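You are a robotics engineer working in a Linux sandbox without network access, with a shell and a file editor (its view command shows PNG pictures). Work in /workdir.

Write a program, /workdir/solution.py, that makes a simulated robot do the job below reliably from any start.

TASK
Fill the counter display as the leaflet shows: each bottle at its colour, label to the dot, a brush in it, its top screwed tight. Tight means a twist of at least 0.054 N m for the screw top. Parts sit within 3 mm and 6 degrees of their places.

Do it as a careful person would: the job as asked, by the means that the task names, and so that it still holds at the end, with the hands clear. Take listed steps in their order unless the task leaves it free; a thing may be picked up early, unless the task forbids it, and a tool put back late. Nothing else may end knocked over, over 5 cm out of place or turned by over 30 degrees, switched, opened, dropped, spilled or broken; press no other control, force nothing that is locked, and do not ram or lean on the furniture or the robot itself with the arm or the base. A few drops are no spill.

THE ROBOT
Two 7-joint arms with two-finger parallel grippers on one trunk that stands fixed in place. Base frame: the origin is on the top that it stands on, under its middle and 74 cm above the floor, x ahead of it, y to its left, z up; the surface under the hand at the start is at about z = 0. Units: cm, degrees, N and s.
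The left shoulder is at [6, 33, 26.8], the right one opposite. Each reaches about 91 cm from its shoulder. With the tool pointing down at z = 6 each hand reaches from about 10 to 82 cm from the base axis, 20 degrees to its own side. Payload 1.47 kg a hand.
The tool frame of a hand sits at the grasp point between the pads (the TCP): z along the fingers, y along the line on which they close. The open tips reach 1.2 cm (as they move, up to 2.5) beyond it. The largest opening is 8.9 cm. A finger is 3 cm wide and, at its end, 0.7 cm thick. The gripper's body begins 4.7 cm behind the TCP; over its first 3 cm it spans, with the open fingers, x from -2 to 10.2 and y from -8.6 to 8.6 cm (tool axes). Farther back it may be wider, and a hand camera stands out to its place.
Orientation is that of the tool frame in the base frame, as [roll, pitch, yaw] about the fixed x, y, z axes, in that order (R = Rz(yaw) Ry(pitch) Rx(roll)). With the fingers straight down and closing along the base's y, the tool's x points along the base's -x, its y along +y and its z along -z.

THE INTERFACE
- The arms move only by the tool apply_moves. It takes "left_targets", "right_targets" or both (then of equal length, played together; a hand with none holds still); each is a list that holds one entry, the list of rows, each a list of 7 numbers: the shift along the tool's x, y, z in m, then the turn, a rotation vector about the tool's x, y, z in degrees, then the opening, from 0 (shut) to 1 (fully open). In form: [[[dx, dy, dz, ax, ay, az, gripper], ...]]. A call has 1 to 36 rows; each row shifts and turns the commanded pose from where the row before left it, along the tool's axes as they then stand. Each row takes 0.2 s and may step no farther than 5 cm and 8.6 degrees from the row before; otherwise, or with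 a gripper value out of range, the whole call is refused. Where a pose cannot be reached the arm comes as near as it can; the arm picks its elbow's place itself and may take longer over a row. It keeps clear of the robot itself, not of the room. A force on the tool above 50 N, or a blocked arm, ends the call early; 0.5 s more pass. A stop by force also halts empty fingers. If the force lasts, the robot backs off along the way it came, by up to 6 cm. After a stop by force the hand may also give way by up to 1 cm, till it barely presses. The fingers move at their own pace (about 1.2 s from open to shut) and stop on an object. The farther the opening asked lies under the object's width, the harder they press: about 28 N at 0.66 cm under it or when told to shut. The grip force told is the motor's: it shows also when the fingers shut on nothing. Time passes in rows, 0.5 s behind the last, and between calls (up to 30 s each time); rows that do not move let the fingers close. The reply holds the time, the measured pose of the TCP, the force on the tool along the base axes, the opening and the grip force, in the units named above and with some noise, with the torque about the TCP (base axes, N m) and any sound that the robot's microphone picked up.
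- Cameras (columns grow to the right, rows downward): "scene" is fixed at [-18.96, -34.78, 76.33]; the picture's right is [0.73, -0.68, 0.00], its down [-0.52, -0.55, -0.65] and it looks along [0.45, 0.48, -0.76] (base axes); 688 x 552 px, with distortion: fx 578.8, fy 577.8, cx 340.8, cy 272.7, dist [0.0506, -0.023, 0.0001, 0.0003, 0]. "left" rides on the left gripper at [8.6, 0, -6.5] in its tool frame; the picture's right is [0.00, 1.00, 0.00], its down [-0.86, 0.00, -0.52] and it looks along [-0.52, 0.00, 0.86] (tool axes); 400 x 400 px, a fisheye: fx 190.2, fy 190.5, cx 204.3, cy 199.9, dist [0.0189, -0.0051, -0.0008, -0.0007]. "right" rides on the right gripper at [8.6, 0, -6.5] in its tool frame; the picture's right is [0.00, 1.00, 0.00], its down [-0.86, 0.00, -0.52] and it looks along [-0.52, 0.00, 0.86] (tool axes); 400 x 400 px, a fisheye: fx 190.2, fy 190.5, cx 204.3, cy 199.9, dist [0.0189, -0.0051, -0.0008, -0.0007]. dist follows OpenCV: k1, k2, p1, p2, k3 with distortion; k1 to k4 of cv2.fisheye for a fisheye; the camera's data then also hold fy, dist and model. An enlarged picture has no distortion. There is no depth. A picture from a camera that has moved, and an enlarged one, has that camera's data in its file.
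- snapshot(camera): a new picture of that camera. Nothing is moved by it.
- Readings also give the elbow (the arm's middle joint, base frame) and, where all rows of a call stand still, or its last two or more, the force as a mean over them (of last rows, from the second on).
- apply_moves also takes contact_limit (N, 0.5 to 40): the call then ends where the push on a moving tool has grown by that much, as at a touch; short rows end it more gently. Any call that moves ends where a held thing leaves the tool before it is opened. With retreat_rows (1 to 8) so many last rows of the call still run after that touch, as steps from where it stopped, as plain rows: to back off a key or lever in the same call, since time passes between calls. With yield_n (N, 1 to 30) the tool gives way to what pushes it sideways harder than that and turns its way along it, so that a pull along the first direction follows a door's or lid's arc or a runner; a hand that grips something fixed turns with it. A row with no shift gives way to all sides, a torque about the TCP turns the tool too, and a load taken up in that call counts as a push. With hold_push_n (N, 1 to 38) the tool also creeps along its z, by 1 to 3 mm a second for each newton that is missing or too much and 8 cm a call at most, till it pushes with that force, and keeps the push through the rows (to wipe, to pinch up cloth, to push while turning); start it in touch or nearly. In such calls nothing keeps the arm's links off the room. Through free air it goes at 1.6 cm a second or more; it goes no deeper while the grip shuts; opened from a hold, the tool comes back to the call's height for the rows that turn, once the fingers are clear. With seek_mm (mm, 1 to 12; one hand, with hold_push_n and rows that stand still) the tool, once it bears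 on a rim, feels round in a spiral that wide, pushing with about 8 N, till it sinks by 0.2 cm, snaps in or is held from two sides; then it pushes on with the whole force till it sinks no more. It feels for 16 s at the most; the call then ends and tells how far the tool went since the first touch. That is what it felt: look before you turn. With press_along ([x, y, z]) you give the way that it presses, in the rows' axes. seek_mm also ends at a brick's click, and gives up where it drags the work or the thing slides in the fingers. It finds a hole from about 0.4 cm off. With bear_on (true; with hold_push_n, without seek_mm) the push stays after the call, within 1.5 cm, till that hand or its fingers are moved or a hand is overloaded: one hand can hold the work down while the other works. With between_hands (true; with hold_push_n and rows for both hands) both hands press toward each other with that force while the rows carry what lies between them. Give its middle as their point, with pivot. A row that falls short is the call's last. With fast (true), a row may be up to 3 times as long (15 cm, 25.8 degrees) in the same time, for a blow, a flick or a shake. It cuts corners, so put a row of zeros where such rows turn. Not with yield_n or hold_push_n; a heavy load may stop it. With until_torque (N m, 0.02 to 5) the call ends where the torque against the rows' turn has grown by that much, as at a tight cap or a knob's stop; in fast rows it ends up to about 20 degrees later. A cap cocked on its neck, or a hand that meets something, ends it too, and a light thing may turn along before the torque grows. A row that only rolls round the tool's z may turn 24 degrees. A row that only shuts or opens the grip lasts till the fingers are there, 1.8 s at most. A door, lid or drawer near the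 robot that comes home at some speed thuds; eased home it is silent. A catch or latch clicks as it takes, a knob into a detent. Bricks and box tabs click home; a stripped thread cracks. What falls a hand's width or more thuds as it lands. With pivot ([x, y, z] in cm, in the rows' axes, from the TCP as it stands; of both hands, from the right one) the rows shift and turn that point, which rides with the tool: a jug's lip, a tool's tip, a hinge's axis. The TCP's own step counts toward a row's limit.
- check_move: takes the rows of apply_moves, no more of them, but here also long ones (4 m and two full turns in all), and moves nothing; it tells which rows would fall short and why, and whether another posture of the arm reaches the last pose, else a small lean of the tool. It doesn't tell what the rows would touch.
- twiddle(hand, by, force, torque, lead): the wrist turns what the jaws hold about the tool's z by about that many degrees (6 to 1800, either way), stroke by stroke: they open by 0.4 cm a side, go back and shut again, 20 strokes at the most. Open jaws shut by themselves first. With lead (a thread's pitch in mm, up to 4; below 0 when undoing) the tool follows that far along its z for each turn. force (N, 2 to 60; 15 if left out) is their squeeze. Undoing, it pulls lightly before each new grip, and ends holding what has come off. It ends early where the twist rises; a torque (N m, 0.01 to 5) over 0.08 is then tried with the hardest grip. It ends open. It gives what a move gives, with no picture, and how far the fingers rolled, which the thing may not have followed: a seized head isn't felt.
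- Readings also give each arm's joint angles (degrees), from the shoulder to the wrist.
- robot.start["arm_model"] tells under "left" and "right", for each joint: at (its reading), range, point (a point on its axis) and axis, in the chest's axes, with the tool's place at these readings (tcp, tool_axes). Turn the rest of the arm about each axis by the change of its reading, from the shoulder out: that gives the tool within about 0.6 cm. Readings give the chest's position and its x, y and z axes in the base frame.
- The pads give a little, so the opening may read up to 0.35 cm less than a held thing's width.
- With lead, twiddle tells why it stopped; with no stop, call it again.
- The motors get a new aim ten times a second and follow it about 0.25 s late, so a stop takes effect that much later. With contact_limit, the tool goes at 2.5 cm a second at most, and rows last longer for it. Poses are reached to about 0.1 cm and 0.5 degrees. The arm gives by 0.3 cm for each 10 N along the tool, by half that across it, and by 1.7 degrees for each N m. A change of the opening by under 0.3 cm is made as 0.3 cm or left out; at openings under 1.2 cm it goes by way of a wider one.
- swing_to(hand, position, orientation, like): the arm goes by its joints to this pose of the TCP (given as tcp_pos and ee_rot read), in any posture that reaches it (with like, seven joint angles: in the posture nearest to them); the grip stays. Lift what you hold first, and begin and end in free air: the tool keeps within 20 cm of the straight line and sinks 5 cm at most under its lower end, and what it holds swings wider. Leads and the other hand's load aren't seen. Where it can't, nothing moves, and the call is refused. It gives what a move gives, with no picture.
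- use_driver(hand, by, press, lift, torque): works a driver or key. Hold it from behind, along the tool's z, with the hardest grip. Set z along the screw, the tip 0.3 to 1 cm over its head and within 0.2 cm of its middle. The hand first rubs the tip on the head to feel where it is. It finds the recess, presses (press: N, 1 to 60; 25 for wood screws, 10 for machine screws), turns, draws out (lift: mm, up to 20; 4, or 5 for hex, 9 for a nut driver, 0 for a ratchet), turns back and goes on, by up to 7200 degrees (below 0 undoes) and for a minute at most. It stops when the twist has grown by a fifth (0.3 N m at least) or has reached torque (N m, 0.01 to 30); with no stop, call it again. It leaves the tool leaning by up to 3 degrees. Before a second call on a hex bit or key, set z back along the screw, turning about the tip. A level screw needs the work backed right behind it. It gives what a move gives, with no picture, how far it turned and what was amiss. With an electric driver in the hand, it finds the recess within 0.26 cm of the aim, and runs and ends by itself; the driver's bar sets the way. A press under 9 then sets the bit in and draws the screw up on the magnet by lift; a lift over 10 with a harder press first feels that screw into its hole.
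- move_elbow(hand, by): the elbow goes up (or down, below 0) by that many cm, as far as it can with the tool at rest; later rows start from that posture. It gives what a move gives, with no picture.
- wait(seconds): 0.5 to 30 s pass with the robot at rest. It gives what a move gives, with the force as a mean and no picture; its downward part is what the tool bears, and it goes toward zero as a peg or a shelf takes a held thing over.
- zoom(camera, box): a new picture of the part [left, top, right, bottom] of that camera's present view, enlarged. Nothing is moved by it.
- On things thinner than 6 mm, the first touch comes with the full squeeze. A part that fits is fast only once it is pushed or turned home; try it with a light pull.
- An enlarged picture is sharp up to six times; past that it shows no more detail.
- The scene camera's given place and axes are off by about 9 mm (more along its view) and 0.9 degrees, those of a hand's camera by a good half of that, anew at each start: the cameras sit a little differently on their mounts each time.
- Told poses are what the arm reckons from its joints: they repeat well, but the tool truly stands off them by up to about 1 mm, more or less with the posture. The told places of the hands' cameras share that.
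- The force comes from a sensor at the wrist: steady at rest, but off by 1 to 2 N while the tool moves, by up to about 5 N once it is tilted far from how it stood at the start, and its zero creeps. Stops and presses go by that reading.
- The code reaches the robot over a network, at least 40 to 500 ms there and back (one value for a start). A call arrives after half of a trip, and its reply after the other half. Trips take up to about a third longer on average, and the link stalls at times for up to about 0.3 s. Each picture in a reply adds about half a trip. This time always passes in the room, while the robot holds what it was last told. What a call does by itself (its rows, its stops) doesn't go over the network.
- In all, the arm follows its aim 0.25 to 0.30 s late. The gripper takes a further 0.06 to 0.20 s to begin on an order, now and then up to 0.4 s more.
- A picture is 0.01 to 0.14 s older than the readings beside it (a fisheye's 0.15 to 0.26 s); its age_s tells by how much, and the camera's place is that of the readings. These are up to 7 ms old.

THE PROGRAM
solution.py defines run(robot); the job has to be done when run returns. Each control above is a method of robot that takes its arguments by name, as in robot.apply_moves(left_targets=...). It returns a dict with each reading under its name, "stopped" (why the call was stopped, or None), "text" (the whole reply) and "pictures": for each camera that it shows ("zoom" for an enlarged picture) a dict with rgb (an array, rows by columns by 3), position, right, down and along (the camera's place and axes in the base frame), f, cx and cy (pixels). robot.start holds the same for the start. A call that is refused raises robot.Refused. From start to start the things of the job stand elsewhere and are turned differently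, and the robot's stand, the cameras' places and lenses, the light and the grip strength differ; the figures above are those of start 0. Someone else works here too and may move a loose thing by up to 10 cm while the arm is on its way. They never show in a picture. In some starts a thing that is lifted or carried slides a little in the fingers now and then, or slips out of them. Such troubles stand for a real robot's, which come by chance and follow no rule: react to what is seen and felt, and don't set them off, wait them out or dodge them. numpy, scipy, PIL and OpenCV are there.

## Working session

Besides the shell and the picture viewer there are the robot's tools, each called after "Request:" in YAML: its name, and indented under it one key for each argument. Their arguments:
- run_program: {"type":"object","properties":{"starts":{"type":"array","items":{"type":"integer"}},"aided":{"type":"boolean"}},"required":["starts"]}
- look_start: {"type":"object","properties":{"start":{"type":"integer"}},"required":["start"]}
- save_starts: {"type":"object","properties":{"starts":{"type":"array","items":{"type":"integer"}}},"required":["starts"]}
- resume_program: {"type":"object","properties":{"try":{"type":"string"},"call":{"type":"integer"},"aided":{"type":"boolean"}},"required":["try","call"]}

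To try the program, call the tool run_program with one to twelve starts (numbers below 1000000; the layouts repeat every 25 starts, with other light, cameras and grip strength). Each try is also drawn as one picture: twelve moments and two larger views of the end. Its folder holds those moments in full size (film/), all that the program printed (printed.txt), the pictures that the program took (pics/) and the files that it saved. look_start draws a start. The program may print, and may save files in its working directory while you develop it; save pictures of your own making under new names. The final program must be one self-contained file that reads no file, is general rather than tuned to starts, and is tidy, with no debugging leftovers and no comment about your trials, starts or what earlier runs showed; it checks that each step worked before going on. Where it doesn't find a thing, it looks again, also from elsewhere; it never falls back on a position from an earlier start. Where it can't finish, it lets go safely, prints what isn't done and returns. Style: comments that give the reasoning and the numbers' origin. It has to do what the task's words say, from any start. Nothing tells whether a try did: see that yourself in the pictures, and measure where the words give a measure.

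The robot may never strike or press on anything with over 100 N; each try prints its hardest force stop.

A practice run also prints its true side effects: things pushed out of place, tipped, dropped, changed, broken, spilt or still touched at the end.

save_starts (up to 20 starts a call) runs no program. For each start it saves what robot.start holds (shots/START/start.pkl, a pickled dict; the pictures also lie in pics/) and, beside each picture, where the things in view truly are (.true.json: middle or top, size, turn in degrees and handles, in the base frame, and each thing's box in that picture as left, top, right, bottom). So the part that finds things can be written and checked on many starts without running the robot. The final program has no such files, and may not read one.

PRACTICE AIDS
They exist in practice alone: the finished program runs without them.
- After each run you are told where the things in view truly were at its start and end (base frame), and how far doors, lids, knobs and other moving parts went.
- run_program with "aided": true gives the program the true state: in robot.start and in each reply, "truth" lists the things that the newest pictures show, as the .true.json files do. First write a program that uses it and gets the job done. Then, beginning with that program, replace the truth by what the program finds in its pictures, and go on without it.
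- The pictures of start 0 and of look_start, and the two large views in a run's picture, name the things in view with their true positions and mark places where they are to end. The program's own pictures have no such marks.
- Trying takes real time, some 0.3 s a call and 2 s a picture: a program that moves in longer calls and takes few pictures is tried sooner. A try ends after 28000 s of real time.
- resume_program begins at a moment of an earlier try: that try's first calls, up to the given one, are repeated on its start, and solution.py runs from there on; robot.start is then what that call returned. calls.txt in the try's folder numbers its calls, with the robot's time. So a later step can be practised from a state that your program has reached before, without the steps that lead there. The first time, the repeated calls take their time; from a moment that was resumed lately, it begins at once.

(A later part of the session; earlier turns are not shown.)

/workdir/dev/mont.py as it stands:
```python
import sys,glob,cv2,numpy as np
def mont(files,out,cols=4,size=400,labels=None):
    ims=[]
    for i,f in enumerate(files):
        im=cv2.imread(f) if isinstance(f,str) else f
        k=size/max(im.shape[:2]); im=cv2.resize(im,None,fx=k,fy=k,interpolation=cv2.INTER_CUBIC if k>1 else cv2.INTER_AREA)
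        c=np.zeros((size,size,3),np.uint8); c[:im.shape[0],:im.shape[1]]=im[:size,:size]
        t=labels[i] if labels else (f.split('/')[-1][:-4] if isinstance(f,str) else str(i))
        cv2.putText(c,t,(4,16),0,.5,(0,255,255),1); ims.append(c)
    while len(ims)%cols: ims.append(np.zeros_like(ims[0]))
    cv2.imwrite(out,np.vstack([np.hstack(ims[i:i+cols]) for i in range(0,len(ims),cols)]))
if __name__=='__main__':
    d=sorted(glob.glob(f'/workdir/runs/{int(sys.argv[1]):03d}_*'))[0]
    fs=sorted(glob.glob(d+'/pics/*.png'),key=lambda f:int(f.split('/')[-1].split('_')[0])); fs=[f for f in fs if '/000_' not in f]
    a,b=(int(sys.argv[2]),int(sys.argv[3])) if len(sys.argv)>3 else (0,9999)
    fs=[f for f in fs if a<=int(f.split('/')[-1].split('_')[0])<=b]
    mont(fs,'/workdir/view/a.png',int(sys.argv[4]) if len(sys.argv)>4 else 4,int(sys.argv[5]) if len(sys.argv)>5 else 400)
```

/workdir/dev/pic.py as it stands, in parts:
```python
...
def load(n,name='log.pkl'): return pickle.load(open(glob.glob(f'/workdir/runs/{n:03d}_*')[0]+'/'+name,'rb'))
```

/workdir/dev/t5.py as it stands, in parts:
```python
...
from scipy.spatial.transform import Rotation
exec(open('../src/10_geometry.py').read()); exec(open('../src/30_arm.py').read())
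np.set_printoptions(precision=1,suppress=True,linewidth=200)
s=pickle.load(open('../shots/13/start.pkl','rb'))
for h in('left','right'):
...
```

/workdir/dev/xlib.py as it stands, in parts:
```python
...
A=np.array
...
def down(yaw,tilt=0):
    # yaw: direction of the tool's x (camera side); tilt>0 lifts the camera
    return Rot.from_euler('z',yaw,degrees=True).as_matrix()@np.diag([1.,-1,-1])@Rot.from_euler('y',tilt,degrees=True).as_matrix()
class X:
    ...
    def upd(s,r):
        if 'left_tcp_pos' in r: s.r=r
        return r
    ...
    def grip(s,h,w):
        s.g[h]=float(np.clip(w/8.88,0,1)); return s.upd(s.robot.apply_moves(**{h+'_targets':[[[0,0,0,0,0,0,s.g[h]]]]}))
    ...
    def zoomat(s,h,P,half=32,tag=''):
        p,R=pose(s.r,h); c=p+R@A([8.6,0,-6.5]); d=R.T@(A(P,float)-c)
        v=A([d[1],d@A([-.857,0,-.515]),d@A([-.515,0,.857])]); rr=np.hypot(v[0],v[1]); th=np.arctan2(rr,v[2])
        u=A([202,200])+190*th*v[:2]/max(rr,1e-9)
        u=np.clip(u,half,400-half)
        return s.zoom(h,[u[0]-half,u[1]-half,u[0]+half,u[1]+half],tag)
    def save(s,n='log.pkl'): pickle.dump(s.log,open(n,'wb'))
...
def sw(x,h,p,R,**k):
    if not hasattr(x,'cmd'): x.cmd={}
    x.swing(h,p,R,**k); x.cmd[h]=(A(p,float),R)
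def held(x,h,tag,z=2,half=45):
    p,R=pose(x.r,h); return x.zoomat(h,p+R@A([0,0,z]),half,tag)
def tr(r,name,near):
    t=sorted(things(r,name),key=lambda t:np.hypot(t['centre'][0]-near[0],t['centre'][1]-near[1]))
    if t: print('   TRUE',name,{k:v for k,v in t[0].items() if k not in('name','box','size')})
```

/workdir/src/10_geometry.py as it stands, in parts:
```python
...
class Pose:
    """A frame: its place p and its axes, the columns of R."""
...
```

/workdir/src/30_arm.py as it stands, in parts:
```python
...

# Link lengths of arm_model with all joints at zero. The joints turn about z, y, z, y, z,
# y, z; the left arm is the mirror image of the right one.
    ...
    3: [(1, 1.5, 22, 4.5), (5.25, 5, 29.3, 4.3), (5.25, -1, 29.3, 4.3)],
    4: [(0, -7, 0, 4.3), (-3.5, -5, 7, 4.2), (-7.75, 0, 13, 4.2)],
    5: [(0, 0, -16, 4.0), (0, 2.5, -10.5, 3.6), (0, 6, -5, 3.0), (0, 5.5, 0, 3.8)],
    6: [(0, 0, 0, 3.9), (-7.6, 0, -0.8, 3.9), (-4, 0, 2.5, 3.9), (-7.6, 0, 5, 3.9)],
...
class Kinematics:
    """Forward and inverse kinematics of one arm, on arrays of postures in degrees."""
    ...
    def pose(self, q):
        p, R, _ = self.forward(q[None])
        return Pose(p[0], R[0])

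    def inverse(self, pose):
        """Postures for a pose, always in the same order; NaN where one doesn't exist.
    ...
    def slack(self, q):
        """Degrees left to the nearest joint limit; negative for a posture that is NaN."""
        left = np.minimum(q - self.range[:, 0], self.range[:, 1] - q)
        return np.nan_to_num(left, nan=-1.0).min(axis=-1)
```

View /workdir/view/a.png

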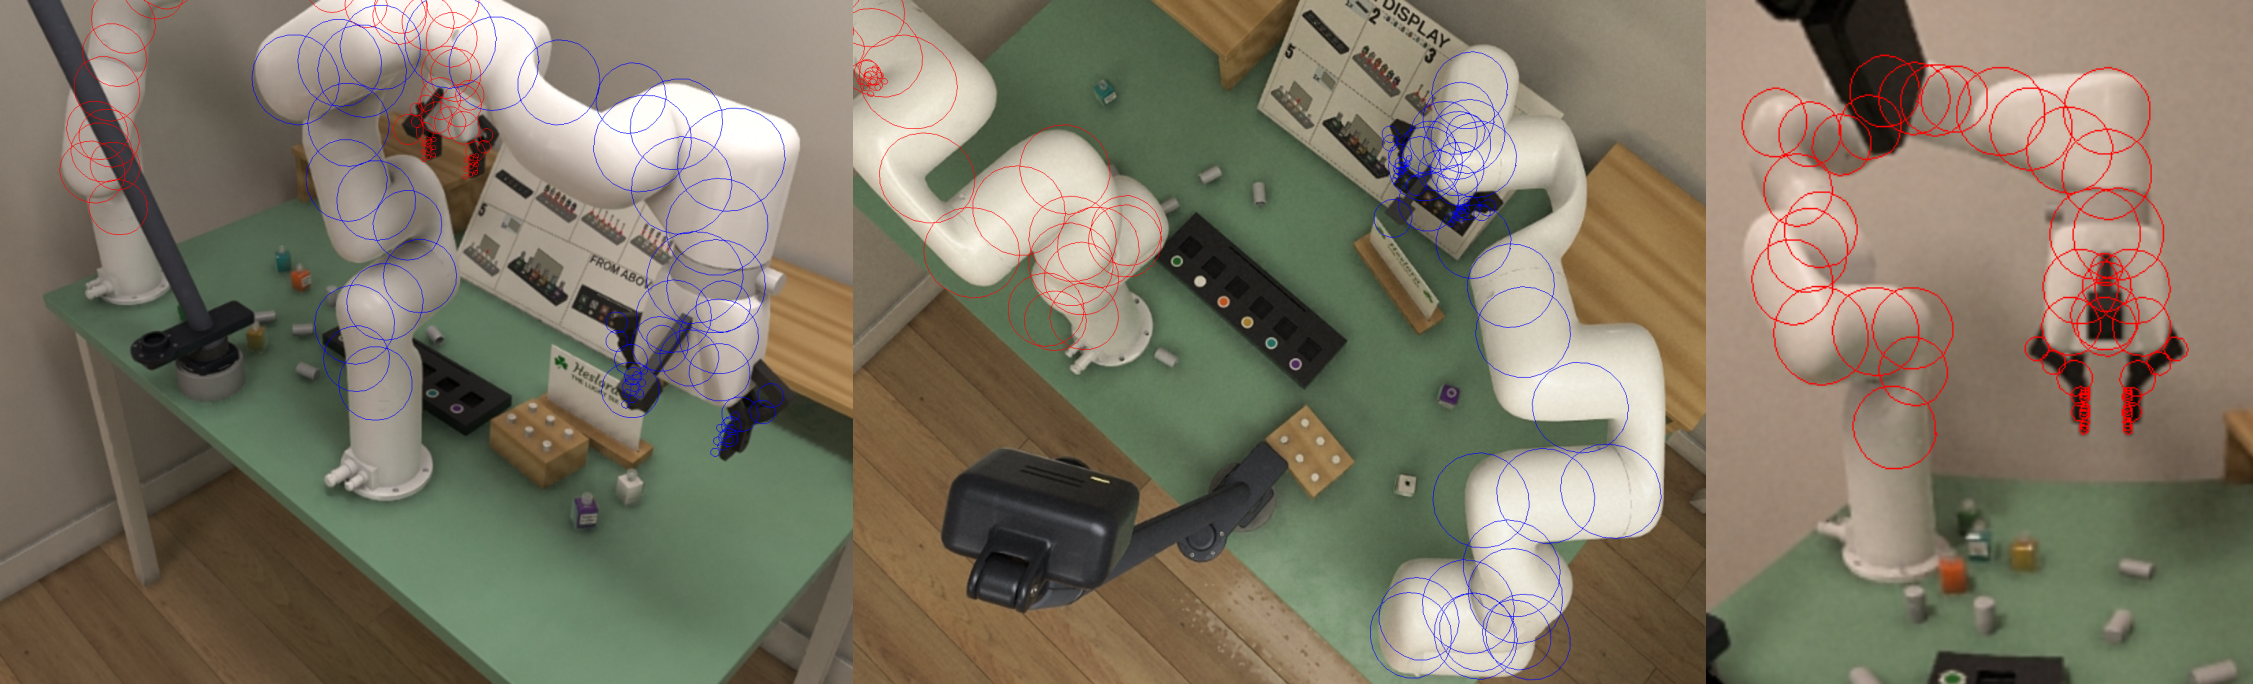

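```bash
cd /workdir; python3 - <<'E'
s=open('src/30_arm.py').read()
s=s.replace("(0, 2.5, -10.5, 3.6), (0, 6, -5, 3.0), (0, 5.5, 0, 3.8)","(0, -2.5, -11, 3.8), (0, -6, -5.5, 3.2), (0, -5.5, 0, 3.8)")
s=s.replace("4: [(0, -7, 0, 4.3), (-3.5, -5, 7, 4.2), (-7.75, 0, 13, 4.2)],","4: [(0, -7.5, 0, 4.4), (-4.5, -6, 5.5, 4.3), (-7.75, -1, 11, 4.4)],")
open('src/30_arm.py','w').write(s)
import pickle
s=pickle.load(open('shots/13/start.pkl','rb')); print(s['arm_model']['right']['range'],s['arm_model']['left']['range']); print(s.keys())
E
cut -c1-420 runs/008_start13/printed.txt; cat dev/e3.py dev/e4.py
```

```text
[[-175.0, 175.0], [-116.0, 118.0], [-175.0, 175.0], [-3.0, 181.0], [-175.0, 175.0], [-95.0, 178.0], [-175.0, 175.0]] [[-175.0, 175.0], [-116.0, 118.0], [-175.0, 175.0], [-3.0, 181.0], [-175.0, 175.0], [-95.0, 178.0], [-175.0, 175.0]]
dict_keys(['stopped', 'text', 'time', 'left_tcp_pos', 'left_ee_rot', 'left_wrist_force', 'left_ft_torque', 'left_gripper_width', 'left_finger_force', 'left_joint angles', 'left_elbow', 'right_tcp_pos', 'right_ee_rot', 'right_wrist_force', 'right_ft_torque', 'right_gripper_width', 'right_finger_force', 'right_joint angles', 'right_elbow', 'chest position', 'chest axes', 'pictures', 'arm_model'])
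   TRUE screw top {'centre': [12.5, 21.7, 1.7], 'yaw': -62.0, 'tilt': 0, 'foot_top_z': [0.0, 3.4]}
   TRUE screw top {'centre': [12.5, 21.7, 1.7], 'yaw': -62.0, 'tilt': 0, 'foot_top_z': [0.0, 3.4]}
above t 75.3 [19.35, 21.37, 8.99] [-180.0, 0.1, 0.1] F [0.2, 0.4, 0.4] T [-0.08, 0.03, 0.01] w 4.04 0.1 None []
down t 79.0 [19.27, 21.4, 3.91] [-180.0, 0.1, 0.1] F [0.2, 0.3, 0.2] T [-0.06, 0.04, 0.01] w 4.04 0.1 None []
grip t 81.4 [19.27, 21.39, 3.91] [179.9, 0.1, 0.1] F [0.1, 0.2, 0.3] T [-0.04, 0.02, 0.01] w 1.84 21.2 None []
lift t 83.3 [19.27, 21.39, 14.97] [179.9, 0.1, 0.1] F [0.0, 0.0, 0.0] T [-0.01, 0.0, 0.0] w 1.84 21.6 None []
   TRUE screw top {'centre': [12.5, 21.7, 1.7], 'yaw': -62.0, 'tilt': 0, 'foot_top_z': [0.0, 3.4]}
hover t 87.3 [23.76, -8.1, 11.46] [179.9, 0.1, 0.1] F [0.2, 0.0, 0.3] T [-0.02, 0.04, 0.01] w 1.84 21.9 None []
   TRUE screw top {'centre': [12.5, 10.0, 1.0], 'yaw': 140.0, 'tilt': 90, 'foot_top_z': [0.0, 1.9]}
in t 91.5 [23.82, -8.11, 9.42] [179.9, 0.1, 0.1] F [0.4, 0.0, 0.5] T [0.02, 0.03, 0.01] w 1.84 21.9 stopped in row 16 (left hand): the force on the tool changed by as much as was asked; the commanded pose now lies on the row's line, as far along as the tool got ["stopped in row 16 (left hand): the force on the tool changed by as much as was asked; the commanded pose now lies on the row's line, as far along as the too
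   TRUE screw top {'centre': [12.5, 10.0, 1.0], 'yaw': 140.0, 'tilt': 90, 'foot_top_z': [0.0, 1.9]}
time: 91.5
left_tcp_pos: [23.82, -8.11, 9.42]
left_ee_rot: [179.9, 0.1, 0.1]
left_wrist_force: [0.4, 0.0, 0.5]
left_ft_torque: [0.02, 0.03, 0.01]
left_gripper_width: 1.84
left_finger_force: 21.9
left_joint angles: [168.7, -51.2, -93.9, 127.2, -59.0, 65.1, 107.6]
left_elbow: [29.61, 32.4, 44.9]
right_tcp_pos: [24.98, -44.98, 29.96]
right_ee_rot: [-180.0, 0.0, -179.9]
right_wrist_force: [-0.1, 0.0, 0.1]
right_ft_torque: [0.0, -0.01, -0.01]
right_gripper_width: 2.56
right_finger_force: 0.1
right_joint angles: [55.9, -85.6, -35.1, 139.5, -40.6, 118.1, -149.3]
right_elbow: [-7.68, -58.61, 33.3]
left joints allow a turn about the tool's z of: [290.0, -80.0]
chest position: [-0.01, 0.0, 26.79]
chest axes: [[1.0, 0.0, 0.0], [0.0, 1.0, 0.0], [0.0, 0.0, 1.0]]
stopped in row 16 (left hand): the force on the tool changed by as much as was asked; the commanded pose now lies on the row's line, as far along as the tool got
tw t 99.2 [23.86, -8.11, 9.37] [179.9, 0.2, -89.9] F [0.3, -0.1, 0.4] T [0.01, 0.05, 0.01] w 2.88 0.1 None ['fingers rolled: 90.0', 'strokes: 2']
   TRUE screw top {'centre': [12.5, 10.0, 1.0], 'yaw': 140.0, 'tilt': 90, 'foot_top_z': [0.0, 1.9]}
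tw t 107.5 [23.87, -8.11, 9.29] [180.0, 0.1, 179.8] F [-0.1, 0.1, 0.5] T [-0.02, -0.01, 0.01] w 2.88 0.1 None ['fingers rolled: 90.0', 'strokes: 2']
   TRUE screw top {'centre': [12.5, 10.0, 1.0], 'yaw': 140.0, 'tilt': 90, 'foot_top_z': [0.0, 1.9]}
tw t 116.2 [23.87, -8.15, 9.21] [-179.8, 0.0, 89.9] F [0.0, 0.1, 0.4] T [-0.03, 0.0, 0.01] w 2.88 0.0 None ['fingers rolled: 90.0', 'strokes: 2']
   TRUE screw top {'centre': [12.5, 10.0, 1.0], 'yaw': 140.0, 'tilt': 90, 'foot_top_z': [0.0, 1.9]}
tw t 137.1 [23.89, -8.22, 9.17] [-179.7, 0.1, 119.9] F [0.1, 0.2, 0.3] T [-0.03, 0.02, 0.01] w 2.84 0.1 None ['fingers rolled: 90.0', 'strokes: 2']
   TRUE screw top {'centre': [12.5, 10.0, 1.0], 'yaw': 140.0, 'tilt': 90, 'foot_top_z': [0.0, 1.9]}
tw t 151.2 [23.93, -8.18, 9.05] [-179.6, 0.2, 90.3] F [-0.2, -0.1, 0.2] T [0.01, -0.03, 0.01] w 2.88 0.1 None ['fingers rolled: 90.0', 'strokes: 2']
   TRUE screw top {'centre': [12.5, 10.0, 1.0], 'yaw': 140.0, 'tilt': 90, 'foot_top_z': [0.0, 1.9]}
tw t 171.9 [23.94, -8.16, 8.92] [-179.6, -0.4, 120.5] F [0.1, 0.1, 0.1] T [-0.02, 0.01, 0.0] w 2.84 0.2 None ['fingers rolled: 90.0', 'strokes: 2']
   TRUE screw top {'centre': [12.5, 10.0, 1.0], 'yaw': 140.0, 'tilt': 90, 'foot_top_z': [0.0, 1.9]}
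tw t 185.6 [23.93, -8.17, 8.96] [-179.5, 0.0, 90.4] F [0.0, 0.1, 0.3] T [-0.03, 0.0, 0.01] w 2.88 0.1 None ['fingers rolled: 90.0', 'strokes: 2']
   TRUE screw top {'centre': [12.5, 10.0, 1.0], 'yaw': 140.0, 'tilt': 90, 'foot_top_z': [0.0, 1.9]}
tw t 213.3 [24.01, -8.22, 8.86] [-179.4, -0.3, 120.0] F [-0.1, 0.1, 0.4] T [-0.01, -0.02, 0.0] w 2.84 0.0 the twist at the wrist rose to the torque asked for ['fingers rolled: 62.0', 'strokes: 3', 'stopped: the twist at the wrist rose to the torque asked for']
   TRUE screw top {'centre': [12.5, 10.0, 1.0], 'yaw': 140.0, 'tilt': 90, 'foot_top_z': [0.0, 1.9]}
tw t 231.7 [24.0, -8.24, 8.84] [-179.5, -0.3, 111.7] F [0.2, 0.1, 0.2] T [-0.01, 0.03, 0.0] w 2.88 0.1 the twist at the wrist rose to the torque asked for ['fingers rolled: 2.0', 'strokes: 2', 'stopped: the twist at the wrist rose to the torque asked for']
   TRUE screw top {'centre': [12.5, 10.0, 1.0], 'yaw': 140.0, 'tilt': 90, 'foot_top_z': [0.0, 1.9]}
tw t 250.2 [23.98, -8.22, 8.78] [179.9, -0.6, 164.9] F [0.5, 0.3, 0.3] T [-0.04, 0.06, 0.0] w 2.84 0.1 the twist at the wrist rose to the torque asked for ['fingers rolled: 2.0', 'strokes: 2', 'stopped: the twist at the wrist rose to the torque asked for']
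   TRUE screw top {'centre': [12.5, 10.0, 1.0], 'yaw': 140.0, 'tilt': 90, 'foot_top_z': [0.0, 1.9]}
tw t 262.7 [24.0, -8.18, 8.75] [179.9, -0.6, 157.8] F [0.3, 0.1, 0.7] T [-0.02, 0.03, 0.0] w 2.88 0.0 the twist at the wrist rose to the torque asked for ['fingers rolled: 2.0', 'strokes: 2', 'stopped: the twist at the wrist rose to the torque asked for']
   TRUE screw top {'centre': [12.5, 10.0, 1.0], 'yaw': 140.0, 'tilt': 90, 'foot_top_z': [0.0, 1.9]}
tw t 275.2 [24.01, -8.18, 8.73] [-179.9, -0.6, 151.7] F [0.1, 0.1, 0.6] T [-0.01, 0.0, 0.0] w 2.88 0.1 the twist at the wrist rose to the torque asked for ['fingers rolled: 2.0', 'strokes: 2', 'stopped: the twist at the wrist rose to the torque asked for']
   TRUE screw top {'centre': [12.5, 10.0, 1.0], 'yaw': 140.0, 'tilt': 90, 'foot_top_z': [0.0, 1.9]}
tw t 287.7 [23.95, -8.19, 8.71] [-179.8, -0.5, 143.9] F [0.2, 0.3, 0.6] T [-0.05, 0.03, 0.0] w 2.88 0.0 the twist at the wrist rose to the torque asked for ['fingers rolled: 2.0', 'strokes: 2', 'stopped: the twist at the wrist rose to the torque asked for']
   TRUE screw top {'centre': [12.5, 10.0, 1.0], 'yaw': 140.0, 'tilt': 90, 'foot_top_z': [0.0, 1.9]}
tw t 300.1 [23.92, -8.17, 8.71] [-179.6, -0.2, 132.6] F [0.1, 0.3, 0.8] T [-0.05, 0.0, 0.0] w 2.88 0.0 the twist at the wrist rose to the torque asked for ['fingers rolled: 2.0', 'strokes: 2', 'stopped: the twist at the wrist rose to the torque asked for']
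   TRUE screw top {'centre': [12.5, 10.0, 1.0], 'yaw': 140.0, 'tilt': 90, 'foot_top_z': [0.0, 1.9]}
99.21601867675781
def run(robot):
    x=X(robot); t0=time.time()
    h='right'; yaw=-84.9; a=np.radians(yaw); ex=A([np.cos(a),np.sin(a)]); ey=A([-ex[1],ex[0]])
    D=A([19.93,-.94]); pk=D+ex*7.5+ey*3.2
    sw(x,'left',[25,45,30],down(180))
    sw(x,h,[25,-33,25],down(180-23)); x.grip(h,5)
    go(x,h,[25.1,-36.4,10],down(157)); held(x,h,'above',6)
    go(x,h,[25.1,-36.4,4.5],contact_limit=8); x.show(h,'down'); held(x,h,'around')
    x.grip(h,2.0); x.show(h,'grip'); held(x,h,'grip')
    go(x,h,[25.1,-36.4,14]); x.show(h,'lift'); tr(held(x,h,'lift'),'square bottle',[25,-36])
    go(x,h,[*pk,14],down(yaw+180)); go(x,h,[*pk,7.3]); x.show(h,'hover'); tr(held(x,h,'hover',3),'square bottle',pk)
    go(x,h,[*pk,4.5],step=.15,contact_limit=5); x.show(h,'in'); tr(held(x,h,'in',3),'square bottle',pk)
    x.grip(h,3.8); x.show(h,'open'); go(x,h,[*pk,14]); tr(held(x,h,'out',10),'square bottle',pk)
    # brush
    b=[22.5,-21.0]; x.grip(h,2.6)
    go(x,h,[*b,11],down(171)); held(x,h,'above',5)
    go(x,h,[*b,7.6],step=.3,contact_limit=5); x.show(h,'down'); held(x,h,'around')
    x.grip(h,.4); x.show(h,'grip'); held(x,h,'grip')
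    go(x,h,[*b,15],step=1); x.show(h,'lift'); tr(held(x,h,'lift',4),'bottle brush insert',b)
    go(x,h,[*pk,15],down(yaw+270)); go(x,h,[*pk,13.4]);x.show(h,'hover'); tr(held(x,h,'hover',5),'bottle brush insert',pk)
    x.zoom('scene',[330,250,430,350])
    go(x,h,[*pk,7],step=.15,contact_limit=4); x.show(h,'in'); tr(held(x,h,'in',3),'bottle brush insert',pk)
    x.grip(h,2.6); x.show(h,'open'); go(x,h,[*pk,15]); tr(held(x,h,'out',9),'bottle brush insert',pk)
    x.save(); print(time.time()-t0)
def run(robot):
    x=X(robot); t0=time.time()
    h='left'; yaw=-84.9; a=np.radians(yaw); ex=A([np.cos(a),np.sin(a)]); ey=A([-ex[1],ex[0]])
    D=A([19.93,-.94]); pk=D+ex*7.5+ey*3.2
    sw(x,'right',[25,-45,30],down(180))
    # look at lying tops from both ends
    for P,yw in [([31.2,21.8,1],160),([31.2,21.8,1],340)]:
        R=down(yw); p=A(P)+[0,0,8]
        sw(x,h,p+[0,0,12],R); go(x,h,p); tr(x.zoomat(h,P,30,'lying'),'screw top',P)
    go(x,h,p+[0,0,12])
    t=[19.3,21.4]
    sw(x,h,[*t,20],down(0)); x.grip(h,4)
    go(x,h,[*t,9]); x.show(h,'above'); held(x,h,'above',6)
    go(x,h,[*t,3.9],contact_limit=8); x.show(h,'down'); held(x,h,'around')
    x.grip(h,1.1); x.show(h,'grip'); held(x,h,'grip')
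    go(x,h,[*t,15]); x.show(h,'lift'); tr(held(x,h,'lift'),'screw top',t)
    go(x,h,[*pk,15],down(0)); go(x,h,[*pk,11.5]); x.show(h,'hover'); tr(held(x,h,'hover',3),'screw top',pk)
    go(x,h,[*pk,8],step=.15,contact_limit=4); x.show(h,'in'); tr(held(x,h,'in',3),'screw top',pk)
    print(x.r['text'])
    for i in range(14):
        r=x.upd(robot.twiddle(hand=h,by=90,force=15,torque=.07,lead=3)); x.show(h,'tw'); tr(held(x,h,'tw',3),'screw top',pk)
    x.save(); print(time.time()-t0)
```

```bash
cd /workdir; cut -c1-150 runs/008_start13/calls.txt | sed -n 30,70p
cat > dev/e6.py <<'E'
def run(robot):
    x=X(robot); t0=time.time(); h='left'
    def sh(tag):
        r=x.r; print(tag,r['time'],r[h+'_tcp_pos'],r[h+'_ee_rot'],r[h+'_wrist_force'],r[h+'_ft_torque'],r[h+'_gripper_width'],r[h+'_joint angles'],(r['stopped'] or '')[:70])
    def roll(a,step,lead=.3,**k):
        n=int(np.ceil(abs(a)/step)); rows=[[0,0,lead*a/360/n/100,0,0,a/n,x.g[h]]]*n
        return x.upd(robot.apply_moves(left_targets=[rows],**k))
    x.g[h]=1.1/8.88; sh('0')
    z=x.r[h+'_tcp_pos'][2]
    roll(270,24,until_torque=.06); sh('roll')
    x.grip(h,2.9); sh('open'); roll(-330,24,0); sh('back'); x.grip(h,1.1); sh('shut')
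    roll(330,24,until_torque=.06); sh('roll'); held(x,h,'a',3,32)
    x.grip(h,2.9); sh('open'); roll(-330,24,0); sh('back'); x.grip(h,1.1); sh('shut')
    for i in range(50):
        r=roll(15 if i<4 else 4,4); sh('r%d'%i)
        if any(k in r['text'] for k in('sound','crack','heard')): print(r['text'])
        if i%8==0: tr(held(x,h,'a',3,32),'counter display',[20,0])
    tr(held(x,h,'a',3,32),'counter display',[20,0])
    print(time.time()-t0)
E
cat dev/xlib.py dev/e6.py > solution.py
```

```text
30 44.7 s apply_moves
31 44.9 s zoom
32 45.2 s zoom
33 53.0 s apply_moves
34 53.2 s zoom
35 54.5 s apply_moves
36 55.8 s apply_moves
37 58.0 s swing_to
38 59.7 s swing_to
39 62.0 s apply_moves
40 62.2 s zoom
41 65.4 s swing_to
42 66.9 s apply_moves
43 67.1 s zoom
44 68.8 s apply_moves
45 70.3 s swing_to
46 72.1 s apply_moves
47 75.3 s apply_moves
48 75.5 s zoom
49 79.0 s apply_moves
50 79.2 s zoom
51 81.4 s apply_moves
52 81.6 s zoom
53 83.3 s apply_moves
54 83.5 s zoom
55 86.2 s apply_moves
56 87.3 s apply_moves
57 87.5 s zoom
58 91.5 s apply_moves
59 91.8 s zoom
60 99.2 s twiddle
61 99.5 s zoom
62 107.5 s twiddle
63 107.8 s zoom
64 116.2 s twiddle
65 116.4 s zoom
66 137.1 s twiddle
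67 137.4 s zoom
68 151.2 s twiddle
69 151.4 s zoom
70 171.9 s twiddle
```

Request:
resume_program:
  try: "008_start13"
  call: 58
  aided: true

```text
start 13: the program ran to its end; ended at 168 s after 67 calls; force stops 0; side effects: bt cap is still touched; picture: runs/011_start13/film.png
truly, at the start (base frame, cm): counter display middle [23.2, -0.6, 1.1], turned -85.0 degrees; square bottle middle [12.9, 40.9, 2.5], turned 80.0 degrees; bottle brush insert middle [22.5, -21.0, 3.4], turned -99.0 degrees; square bottle middle [9.7, -12.7, 2.5], turned 169.0 degrees; bottle brush insert middle [22.0, -24.5, 3.4], turned -99.0 degrees; square bottle middle [14.5, 27.6, 2.5], turned -159.0 degrees; bottle brush insert middle [21.4, -27.9, 3.4], turned -99.0 degrees; square bottle middle [21.1, 33.4, 2.5], turned -99.0 degrees; bottle brush insert middle [26.5, -21.6, 3.4], turned -99.0 degrees; square bottle middle [15.7, 34.8, 2.5], turned 4.0 degrees; bottle brush insert middle [25.9, -25.1, 3.4], turned -99.0 degrees; square bottle middle [25.1, -36.4, 2.5], turned -23.0 degrees; bottle brush insert middle [25.4, -28.6, 3.4], turned -99.0 degrees; header card middle [35.6, -29.7, 6.1], turned -88.0 degrees; screw top middle [12.5, 10.0, 1.0], turned 140.0 degrees; screw top middle [12.5, 21.7, 1.7], turned -62.0 degrees
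truly, at the end (base frame, cm): counter display middle [23.2, -0.6, 1.1], turned -85.0 degrees; square bottle middle [12.9, 40.9, 2.5], turned 80.0 degrees; square bottle middle [9.7, -12.7, 2.5], turned 169.0 degrees; bottle brush insert middle [22.0, -24.5, 3.4], turned -99.0 degrees; square bottle middle [14.5, 27.6, 2.5], turned -159.0 degrees; bottle brush insert middle [21.4, -28.0, 3.4], turned -99.0 degrees; square bottle middle [21.1, 33.4, 2.5], turned -99.0 degrees; bottle brush insert middle [26.5, -21.7, 3.4], turned -99.0 degrees; square bottle middle [15.7, 34.8, 2.5], turned 4.0 degrees; bottle brush insert middle [25.9, -25.1, 3.4], turned -99.0 degrees; square bottle middle [23.8, -8.1, 3.7], turned -88.0 degrees; bottle brush insert middle [25.4, -28.6, 3.4], turned -99.0 degrees; header card middle [35.6, -29.7, 6.1], turned -88.0 degrees; screw top middle [12.5, 10.0, 1.0], turned 140.0 degrees; screw top middle [12.5, 21.7, 1.7], turned -62.0 degrees; screw top middle [23.8, -8.1, 6.8], turned -126.0 degrees
5.9, -71.5, 79.5, -10.0] 
r35 153.2 [23.8, -8.13, 8.94] [179.9, 0.0, -127.7] [-0.1, 0.2, 0.5] [-0.04, 0.01, 0.19] 1.88 [169.1, -69.2, -87.9, 125.8, -71.6, 79.7, -14.1] 
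r36 154.2 [23.81, -8.12, 8.93] [179.9, 0.0, -131.7] [0.0, 0.3, 0.3] [-0.03, 0.0, 0.15] 1.88 [169.1, -69.4, -87.8, 125.8, -71.8, 79.9, -18.0] 
r37 155.1 [23.82, -8.1, 8.92] [179.9, 0.1, -135.8] [0.4, 0.6, 0.2] [0.0, -0.04, 0.15] 1.88 [169.1, -70.5, -87.4, 125.8, -72.5, 80.9, -21.8] 
r38 156.1 [23.81, -8.11, 8.92] [179.9, 0.1, -139.6] [0.1, 0.1, 0.4] [-0.02, 0.0, 0.17] 1.84 [169.2, -70.7, -87.3, 125.8, -72.6, 81.1, -25.5] 
r39 157.1 [23.82, -8.1, 8.91] [179.9, 0.1, -143.6] [-0.3, 0.1, 0.4] [-0.02, -0.05, 0.18] 1.88 [169.2, -70.9, -87.2, 125.8, -72.8, 81.3, -29.6] 
r40 158.0 [23.84, -8.09, 8.91] [179.9, 0.1, -147.8] [0.4, 0.2, 0.5] [-0.01, 0.0, 0.18] 1.88 [169.2, -71.1, -87.1, 125.8, -72.9, 81.5, -33.7] 
   TRUE counter display {'centre': [23.2, -0.6, 1.1], 'yaw': -85.0, 'tilt': 0, 'foot_top_z': [0.0, 2.2]}
r41 159.4 [23.8, -8.11, 8.91] [180.0, 0.2, -151.4] [0.4, 0.3, 0.5] [-0.05, 0.02, 0.24] 1.88 [169.2, -71.3, -87.1, 125.8, -73.1, 81.6, -37.2] 
r42 160.3 [23.8, -8.12, 8.9] [180.0, 0.2, -155.6] [0.1, 0.3, 0.3] [-0.01, 0.01, 0.25] 1.88 [169.3, -72.5, -86.6, 125.8, -73.9, 82.7, -41.0] 
r43 161.2 [23.8, -8.11, 8.9] [-180.0, 0.1, -159.3] [0.0, 0.1, 0.4] [0.0, -0.02, 0.28] 1.84 [169.3, -72.7, -86.5, 125.7, -74.0, 82.8, -44.8] 
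r44 162.2 [23.81, -8.11, 8.9] [-180.0, 0.1, -163.7] [0.3, 0.2, 0.3] [-0.04, 0.01, 0.28] 1.88 [169.3, -72.9, -86.5, 125.7, -74.1, 83.0, -49.1] 
r45 163.1 [23.82, -8.11, 8.9] [180.0, 0.2, -167.7] [0.3, 0.2, 0.2] [-0.06, 0.0, 0.22] 1.88 [169.3, -73.1, -86.4, 125.8, -74.3, 83.1, -53.0] 
r46 164.1 [23.83, -8.11, 8.89] [-180.0, 0.2, -171.5] [0.3, 0.0, 0.4] [-0.02, 0.0, 0.2] 1.88 [169.3, -73.3, -86.3, 125.8, -74.4, 83.3, -56.8] 
r47 165.0 [23.78, -8.11, 8.89] [-180.0, -0.2, -176.0] [-0.6, -0.1, 0.3] [-0.03, -0.02, 0.13] 1.88 [169.3, -74.4, -86.0, 125.7, -74.8, 84.0, -61.2] 
r48 165.9 [23.79, -8.12, 8.89] [180.0, 0.0, -179.7] [0.0, 0.3, 0.3] [-0.04, 0.04, 0.14] 1.88 [169.4, -74.4, -85.9, 125.6, -74.9, 84.2, -64.9] 
   TRUE counter display {'centre': [23.2, -0.6, 1.1], 'yaw': -85.0, 'tilt': 0, 'foot_top_z': [0.0, 2.2]}
r49 167.2 [23.82, -8.12, 8.88] [-180.0, -0.1, 176.1] [0.0, 0.1, 0.3] [-0.02, -0.01, 0.16] 1.84 [169.4, -74.6, -85.9, 125.6, -75.0, 84.4, -69.1] 
   TRUE counter display {'centre': [23.2, -0.6, 1.1], 'yaw': -85.0, 'tilt': 0, 'foot_top_z': [0.0, 2.2]}
46.535208225250244
```

```bash
cd /workdir; cut -c1-190 runs/011_start13/printed.txt | head -50; python3 dev/mont.py 11 59 200 5 360
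```

```text
0 91.5 [23.83, -8.1, 9.42] [179.9, 0.1, 0.1] [0.4, 0.0, 0.5] [0.02, 0.03, 0.01] 1.84 [168.7, -51.2, -93.9, 127.2, -59.0, 65.1, 107.6] stopped in row 16 (left hand): the force on the tool cha
roll 95.5 [23.84, -8.1, 9.22] [179.9, 0.0, 90.1] [0.6, 0.7, 2.8] [0.04, -0.02, 0.02] 1.84 [170.1, -80.7, -83.0, 125.2, -78.4, 90.4, -154.0] 
open 96.8 [23.82, -8.09, 9.18] [179.9, 0.0, 90.1] [0.0, 0.1, 0.3] [-0.03, 0.01, 0.01] 2.88 [170.1, -80.6, -83.1, 125.3, -78.4, 90.3, -153.9] 
back 100.3 [23.82, -8.12, 9.1] [179.9, -0.1, 60.4] [0.4, 0.1, -0.2] [-0.03, 0.06, 0.01] 2.88 [170.3, -41.3, -98.6, 128.3, -51.1, 57.2, 163.3] 
shut 101.9 [23.81, -8.15, 9.12] [179.9, -0.1, 59.8] [0.2, 0.0, 0.3] [-0.03, 0.02, 0.01] 1.88 [170.4, -41.4, -98.5, 128.2, -51.3, 57.4, 162.7] 
roll 105.8 [23.82, -8.15, 8.94] [179.9, -0.1, 89.8] [-0.2, 1.6, 0.7] [0.09, -0.01, 0.02] 1.88 [170.2, -80.8, -83.4, 125.2, -78.7, 90.2, -154.2] 
open 107.7 [23.81, -8.14, 8.92] [179.9, 0.0, 90.0] [0.0, 0.1, 0.6] [-0.03, 0.01, 0.01] 2.92 [170.1, -80.8, -83.4, 125.4, -78.8, 90.0, -154.0] 
back 111.2 [23.86, -8.12, 8.87] [-179.8, 0.0, 60.2] [0.6, -0.2, 0.4] [0.02, 0.07, 0.0] 2.92 [170.3, -43.0, -98.5, 128.0, -52.5, 58.1, 163.7] 
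shut 113.4 [23.86, -8.12, 8.87] [-179.8, 0.1, 59.9] [0.2, -0.2, 0.6] [0.02, 0.05, 0.01] 1.88 [170.3, -43.2, -98.4, 128.0, -52.6, 58.1, 163.4] 
r0 115.0 [23.85, -8.12, 8.86] [-179.9, 0.0, 45.2] [0.4, 0.0, 0.2] [0.01, 0.01, 0.02] 1.88 [170.0, -45.4, -97.4, 127.8, -54.6, 59.8, 150.0] 
   TRUE counter display {'centre': [23.2, -0.6, 1.1], 'yaw': -85.0, 'tilt': 0, 'foot_top_z': [0.0, 2.2]}
r1 117.0 [23.82, -8.11, 8.9] [-180.0, -0.2, 30.1] [1.3, 0.3, 0.5] [0.01, -0.06, 0.02] 1.88 [169.6, -48.2, -96.0, 127.6, -57.2, 62.1, 136.6] 
r2 118.6 [23.82, -8.09, 8.87] [180.0, -0.3, 14.8] [0.3, -0.1, 0.4] [0.0, 0.07, 0.02] 1.88 [169.3, -50.2, -95.2, 127.5, -59.0, 63.7, 122.4] 
r3 120.1 [23.82, -8.09, 8.87] [180.0, -0.3, 0.1] [0.7, 0.2, 0.3] [0.0, 0.01, 0.02] 1.88 [169.0, -52.9, -94.1, 127.3, -61.0, 65.8, 108.8] 
r4 121.0 [23.83, -8.08, 8.86] [-180.0, -0.2, -4.0] [0.7, 0.1, 0.2] [0.02, 0.0, 0.02] 1.88 [169.0, -53.4, -93.9, 127.2, -61.4, 66.1, 104.8] 
r5 122.0 [23.83, -8.08, 8.89] [-180.0, -0.2, -7.7] [0.4, 0.3, 0.3] [-0.01, 0.02, 0.02] 1.88 [168.9, -53.8, -93.7, 127.2, -61.7, 66.5, 101.2] 
r6 122.9 [23.84, -8.09, 8.84] [-180.0, -0.2, -12.0] [-0.2, 0.8, 0.1] [0.09, 0.1, 0.02] 1.88 [168.9, -55.3, -93.2, 127.1, -62.8, 67.7, 97.5] 
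r7 123.8 [23.85, -8.13, 8.86] [-179.7, 0.0, -15.9] [-0.1, 0.6, 0.2] [0.06, 0.04, 0.01] 1.88 [169.2, -55.7, -93.2, 126.7, -62.8, 68.4, 93.6] 
r8 124.8 [23.85, -8.11, 8.92] [-179.8, 0.0, -19.9] [0.0, -0.2, 0.4] [0.01, 0.01, 0.01] 1.88 [169.1, -56.2, -92.9, 126.7, -63.1, 68.8, 89.8] 
   TRUE counter display {'centre': [23.2, -0.6, 1.1], 'yaw': -85.0, 'tilt': 0, 'foot_top_z': [0.0, 2.2]}
r9 126.1 [23.85, -8.12, 8.92] [-179.7, 0.0, -24.0] [0.0, 0.0, 0.2] [0.0, 0.02, 0.02] 1.88 [169.1, -56.6, -92.7, 126.6, -63.4, 69.1, 85.9] 
r10 127.0 [23.84, -8.12, 8.91] [-179.7, 0.0, -27.9] [0.1, 0.1, 0.0] [-0.03, 0.03, 0.02] 1.88 [169.1, -57.0, -92.6, 126.6, -63.7, 69.5, 82.2] 
r11 127.9 [23.84, -8.12, 8.9] [-179.7, 0.0, -32.0] [0.0, 0.2, 0.3] [0.01, 0.03, 0.02] 1.88 [169.1, -57.4, -92.4, 126.6, -64.1, 69.8, 78.3] 
r12 128.9 [23.85, -8.11, 8.89] [-179.8, 0.0, -35.8] [0.2, 0.0, 0.1] [-0.03, 0.03, 0.01] 1.88 [169.0, -58.8, -91.9, 126.6, -65.1, 70.9, 75.0] 
r13 129.8 [23.85, -8.11, 8.88] [-179.8, 0.0, -39.8] [0.0, 0.1, 0.6] [-0.02, 0.03, 0.03] 1.88 [169.0, -59.2, -91.7, 126.5, -65.3, 71.2, 71.1] 
r14 130.8 [23.85, -8.11, 8.88] [-179.8, 0.0, -43.9] [0.0, 0.1, 0.2] [0.01, 0.01, 0.05] 1.88 [169.0, -59.6, -91.6, 126.5, -65.6, 71.5, 67.1] 
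r15 131.7 [23.85, -8.11, 8.87] [-179.8, 0.0, -47.8] [0.1, 0.3, 0.1] [-0.02, 0.04, 0.06] 1.88 [169.0, -60.0, -91.5, 126.4, -65.9, 71.9, 63.3] 
r16 132.8 [23.85, -8.11, 8.87] [-179.8, 0.0, -51.8] [-0.1, 0.1, 0.2] [-0.01, 0.03, 0.07] 1.88 [169.0, -60.4, -91.3, 126.4, -66.2, 72.2, 59.4] 
   TRUE counter display {'centre': [23.2, -0.6, 1.1], 'yaw': -85.0, 'tilt': 0, 'foot_top_z': [0.0, 2.2]}
r17 134.0 [23.84, -8.11, 8.86] [-179.7, 0.0, -55.8] [-0.2, 0.0, 0.3] [-0.04, -0.03, 0.08] 1.88 [169.0, -60.7, -91.2, 126.4, -66.5, 72.5, 55.6] 
r18 135.0 [23.85, -8.11, 8.86] [-179.8, 0.0, -59.7] [-0.2, -0.1, 0.4] [-0.02, 0.02, 0.1] 1.88 [169.0, -61.1, -91.0, 126.4, -66.7, 72.8, 51.8] 
r19 136.7 [23.8, -8.1, 8.86] [-179.7, 0.0, -63.8] [1.4, -0.2, 0.2] [0.02, -0.1, 0.13] 1.88 [169.0, -62.5, -90.5, 126.4, -67.7, 74.0, 48.3] 
r20 137.6 [23.75, -8.09, 8.88] [-179.8, 0.0, -67.6] [0.2, 0.0, 0.3] [0.02, 0.03, 0.26] 1.84 [169.0, -62.9, -90.3, 126.4, -67.8, 74.2, 44.5] 
r21 138.6 [23.75, -8.09, 8.9] [-179.8, 0.0, -71.6] [0.0, 0.1, 0.1] [-0.04, 0.03, 0.28] 1.88 [168.9, -63.2, -90.1, 126.4, -68.0, 74.5, 40.6] 
r22 139.5 [23.75, -8.07, 8.91] [-179.8, 0.1, -75.7] [0.0, 0.2, 0.5] [0.07, 0.02, 0.23] 1.88 [168.9, -63.5, -90.0, 126.3, -68.2, 74.9, 36.6] 
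r23 140.4 [23.76, -8.11, 8.93] [-179.9, 0.1, -79.6] [0.0, 0.1, 0.2] [-0.02, 0.02, 0.21] 1.88 [168.9, -63.8, -89.8, 126.3, -68.4, 75.2, 32.8] 
r24 141.3 [23.76, -8.1, 8.95] [-179.9, 0.1, -83.8] [0.1, 0.1, -0.1] [-0.01, 0.03, 0.18] 1.88 [168.9, -64.2, -89.7, 126.3, -68.6, 75.5, 28.7] 
   TRUE counter display {'centre': [23.2, -0.6, 1.1], 'yaw': -85.0, 'tilt': 0, 'foot_top_z': [0.0, 2.2]}
r25 142.6 [23.77, -8.07, 8.96] [-179.9, 0.2, -87.8] [0.2, 0.6, 0.1] [-0.02, 0.03, 0.13] 1.88 [168.9, -65.5, -89.2, 126.2, -69.4, 76.7, 25.0] 
r26 143.7 [23.77, -8.13, 8.97] [-179.9, 0.2, -91.6] [-0.4, -0.2, 0.2] [-0.11, 0.0, 0.14] 1.88 [169.0, -65.8, -89.1, 126.1, -69.6, 76.9, 21.3] 
r27 145.4 [23.77, -8.14, 8.97] [-179.9, 0.1, -95.6] [-0.5, 0.1, 0.3] [-0.02, -0.02, 0.15] 1.84 [169.0, -66.1, -89.0, 126.1, -69.8, 77.1, 17.4] 
r28 146.3 [23.78, -8.15, 8.96] [-179.9, 0.1, -99.7] [-0.3, 0.2, 0.6] [0.0, 0.01, 0.16] 1.88 [169.0, -66.4, -88.9, 126.0, -70.0, 77.3, 13.3] 
r29 147.2 [23.78, -8.14, 8.96] [-180.0, 0.1, -103.6] [-0.2, 0.5, 0.3] [-0.04, -0.01, 0.19] 1.88 [169.0, -66.7, -88.8, 126.0, -70.2, 77.6, 9.5] 
r30 148.2 [23.78, -8.15, 8.95] [-180.0, 0.0, -107.6] [-0.2, -0.1, 0.3] [-0.01, 0.02, 0.26] 1.88 [169.0, -67.0, -88.7, 126.0, -70.3, 77.8, 5.5] 
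r31 149.1 [23.79, -8.14, 8.95] [179.9, 0.0, -111.6] [0.0, 0.5, 0.2] [-0.02, -0.01, 0.26] 1.88 [169.0, -68.1, -88.2, 126.0, -71.0, 78.7, 1.8] 
r32 150.1 [23.78, -8.15, 8.95] [179.9, 0.0, -115.7] [-0.2, 0.0, 0.2] [0.0, 0.03, 0.28] 1.84 [169.1, -68.4, -88.2, 125.9, -71.2, 79.0, -2.2] 
   TRUE counter display {'centre': [23.2, -0.6, 1.1], 'yaw': -85.0, 'tilt': 0, 'foot_top_z': [0.0, 2.2]}
r33 151.4 [23.79, -8.14, 8.94] [179.9, 0.0, -119.5] [0.3, 0.8, 0.4] [-0.05, 0.03, 0.26] 1.88 [169.0, -68.7, -88.1, 125.9, -71.3, 79.2, -6.0] 
r34 152.3 [23.79, -8.14, 8.94] [179.9, 0.0, -123.5] [0.0, 0.1, 0.4] [0.01, 0.0, 0.21] 1.88 [169.1, -68.9, -88.0, 125.9, -71.5, 79.5, -10.0] 
r35 153.2 [23.8, -8.13, 8.94] [179.9, 0.0, -127.7] [-0.1, 0.2, 0.5] [-0.04, 0.01, 0.19] 1.88 [169.1, -69.2, -87.9, 125.8, -71.6, 79.7, -14.1] 
```

View /workdir/view/a.png

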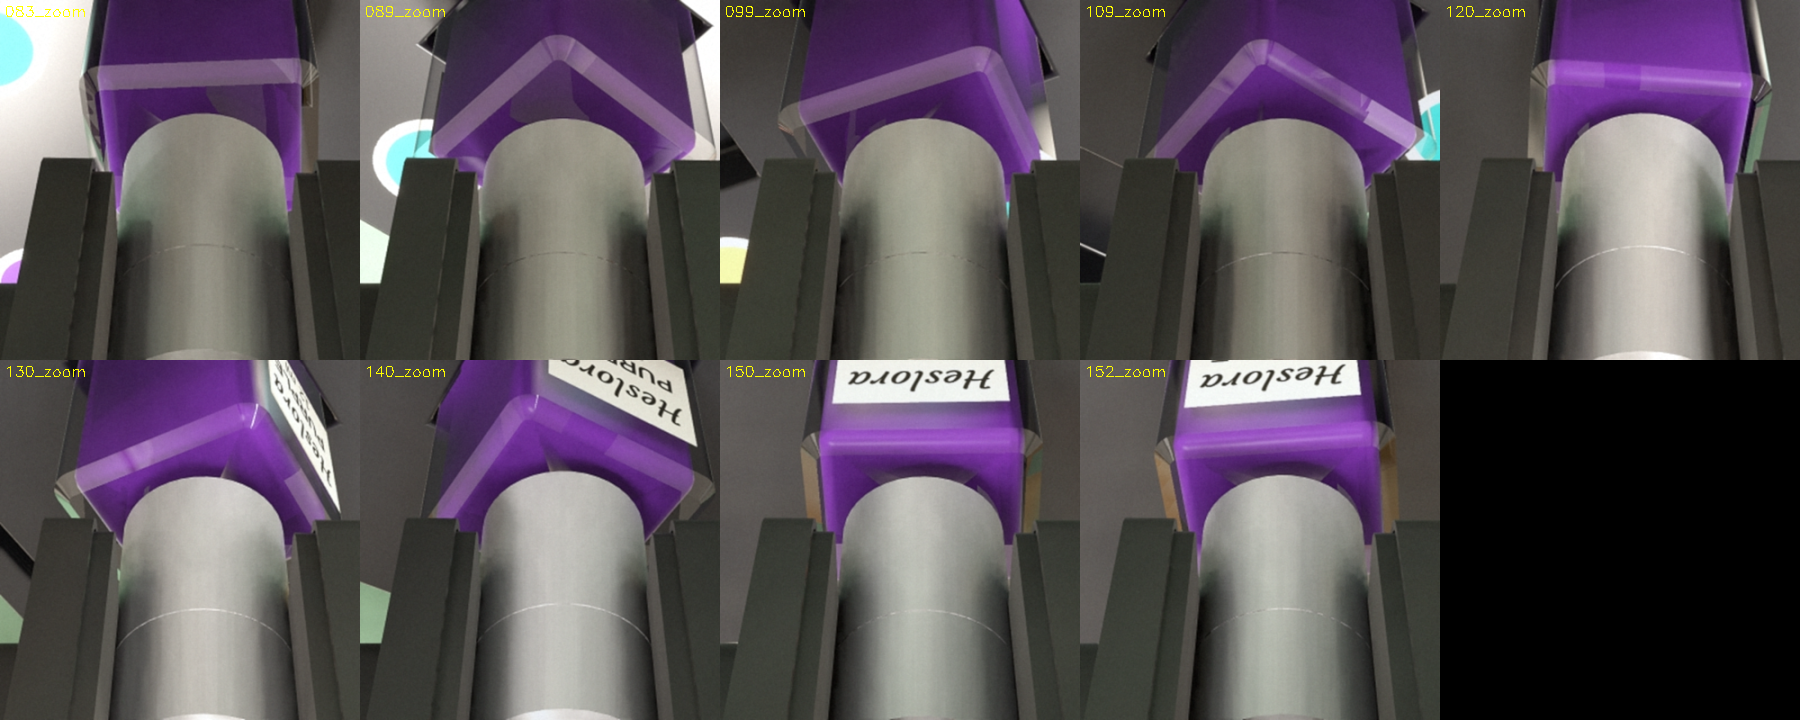

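```bash
cd /workdir; cat > dev/e7.py <<'E'
def run(robot):
    x=X(robot); t0=time.time(); K={h:Kinematics(robot.start,h) for h in('left','right')}
    def best(h,P):
        Q=K[h].inverse(P); c=abs(Q[:,2])+abs(Q[:,4])+.3*abs(Q[:,0])+.3*abs(Q[:,1]); c[K[h].slack(Q)<3]=1e9; return Q[np.argmin(c)]
    def swq(h,q):
        P=K[h].pose(q); t=x.r['time']
        try: sw(x,h,P.p,P.R,like=[float(v) for v in q])
        except robot.Refused as e: print('REFUSED',q.round(0),e); return
        print('swing',q.round(0),(A(x.r[h+'_joint angles'])-q).round(1),(A(x.r[h+'_tcp_pos'])-P.p).round(2),round(x.r['time']-t,1))
    def sw2(h,p,R): swq(h,best(h,Pose(p,R)))
    h='right'
    sw2(h,[35,-30,25],down(0)); sw2(h,[35,-30,25],down(170)); sw2(h,[35,-30,25],down(-170)); sw2(h,[35,-30,25],down(180,45)); sw2(h,[30,-25,25],down(90,60))
    swq(h,A([20,-20,30,70,-30,80,0.])); swq(h,A([20,-20,30,70,-30,80,10.])); swq(h,A([0,0,0,100,0,100,0.]));swq(h,A([0,-40,0,60,0,100,0.]))
    sw2(h,[30,-28,20],down(90))
    def st(tag): print(tag,x.r[h+'_tcp_pos'],x.r[h+'_ee_rot'],x.r['time'])
    Z=[0,0,0,0,0,0,1.]
    def raw(rows): x.upd(robot.apply_moves(right_targets=[rows]))
    raw([Z]); st('still'); raw([Z,Z]); st('still')
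    for i in range(12): raw([[.0002,0,0,0,0,0,1.]]); st('x+.02')
    for i in range(6): raw([[-.0004,0,0,0,0,0,1.]]); st('x-.04')
    for d in([.01,0,0],[0,.01,0],[0,0,.01],[.03,.02,0]):
        for s in(1,-1): raw([[*(s*A(d)).tolist(),0,0,0,1.],Z]); st(str(s*A(d)))
    for i in range(4): raw([[0,0,0,0,.2,0,1.]]); st('ry')
    # lying top
    h='left'; c=A([31.2,21.8,.95]); x.cmd={}
    sw2(h,[30,22,22],down(0)); r=x.zoomat(h,c,30); tr(r,'screw top',c)
    sw2(h,[14,8,22],down(0)); r=x.zoomat(h,[12.5,10,1],30); tr(r,'screw top',[12.5,10])
    x.save(); print(time.time()-t0)
E
(cat dev/xlib.py; echo "from scipy.spatial.transform import Rotation"; cat src/10_geometry.py src/30_arm.py dev/e7.py) > solution.py; python3 dev/mont.py 8 37 60 5 360
```

```text
(no output)
```

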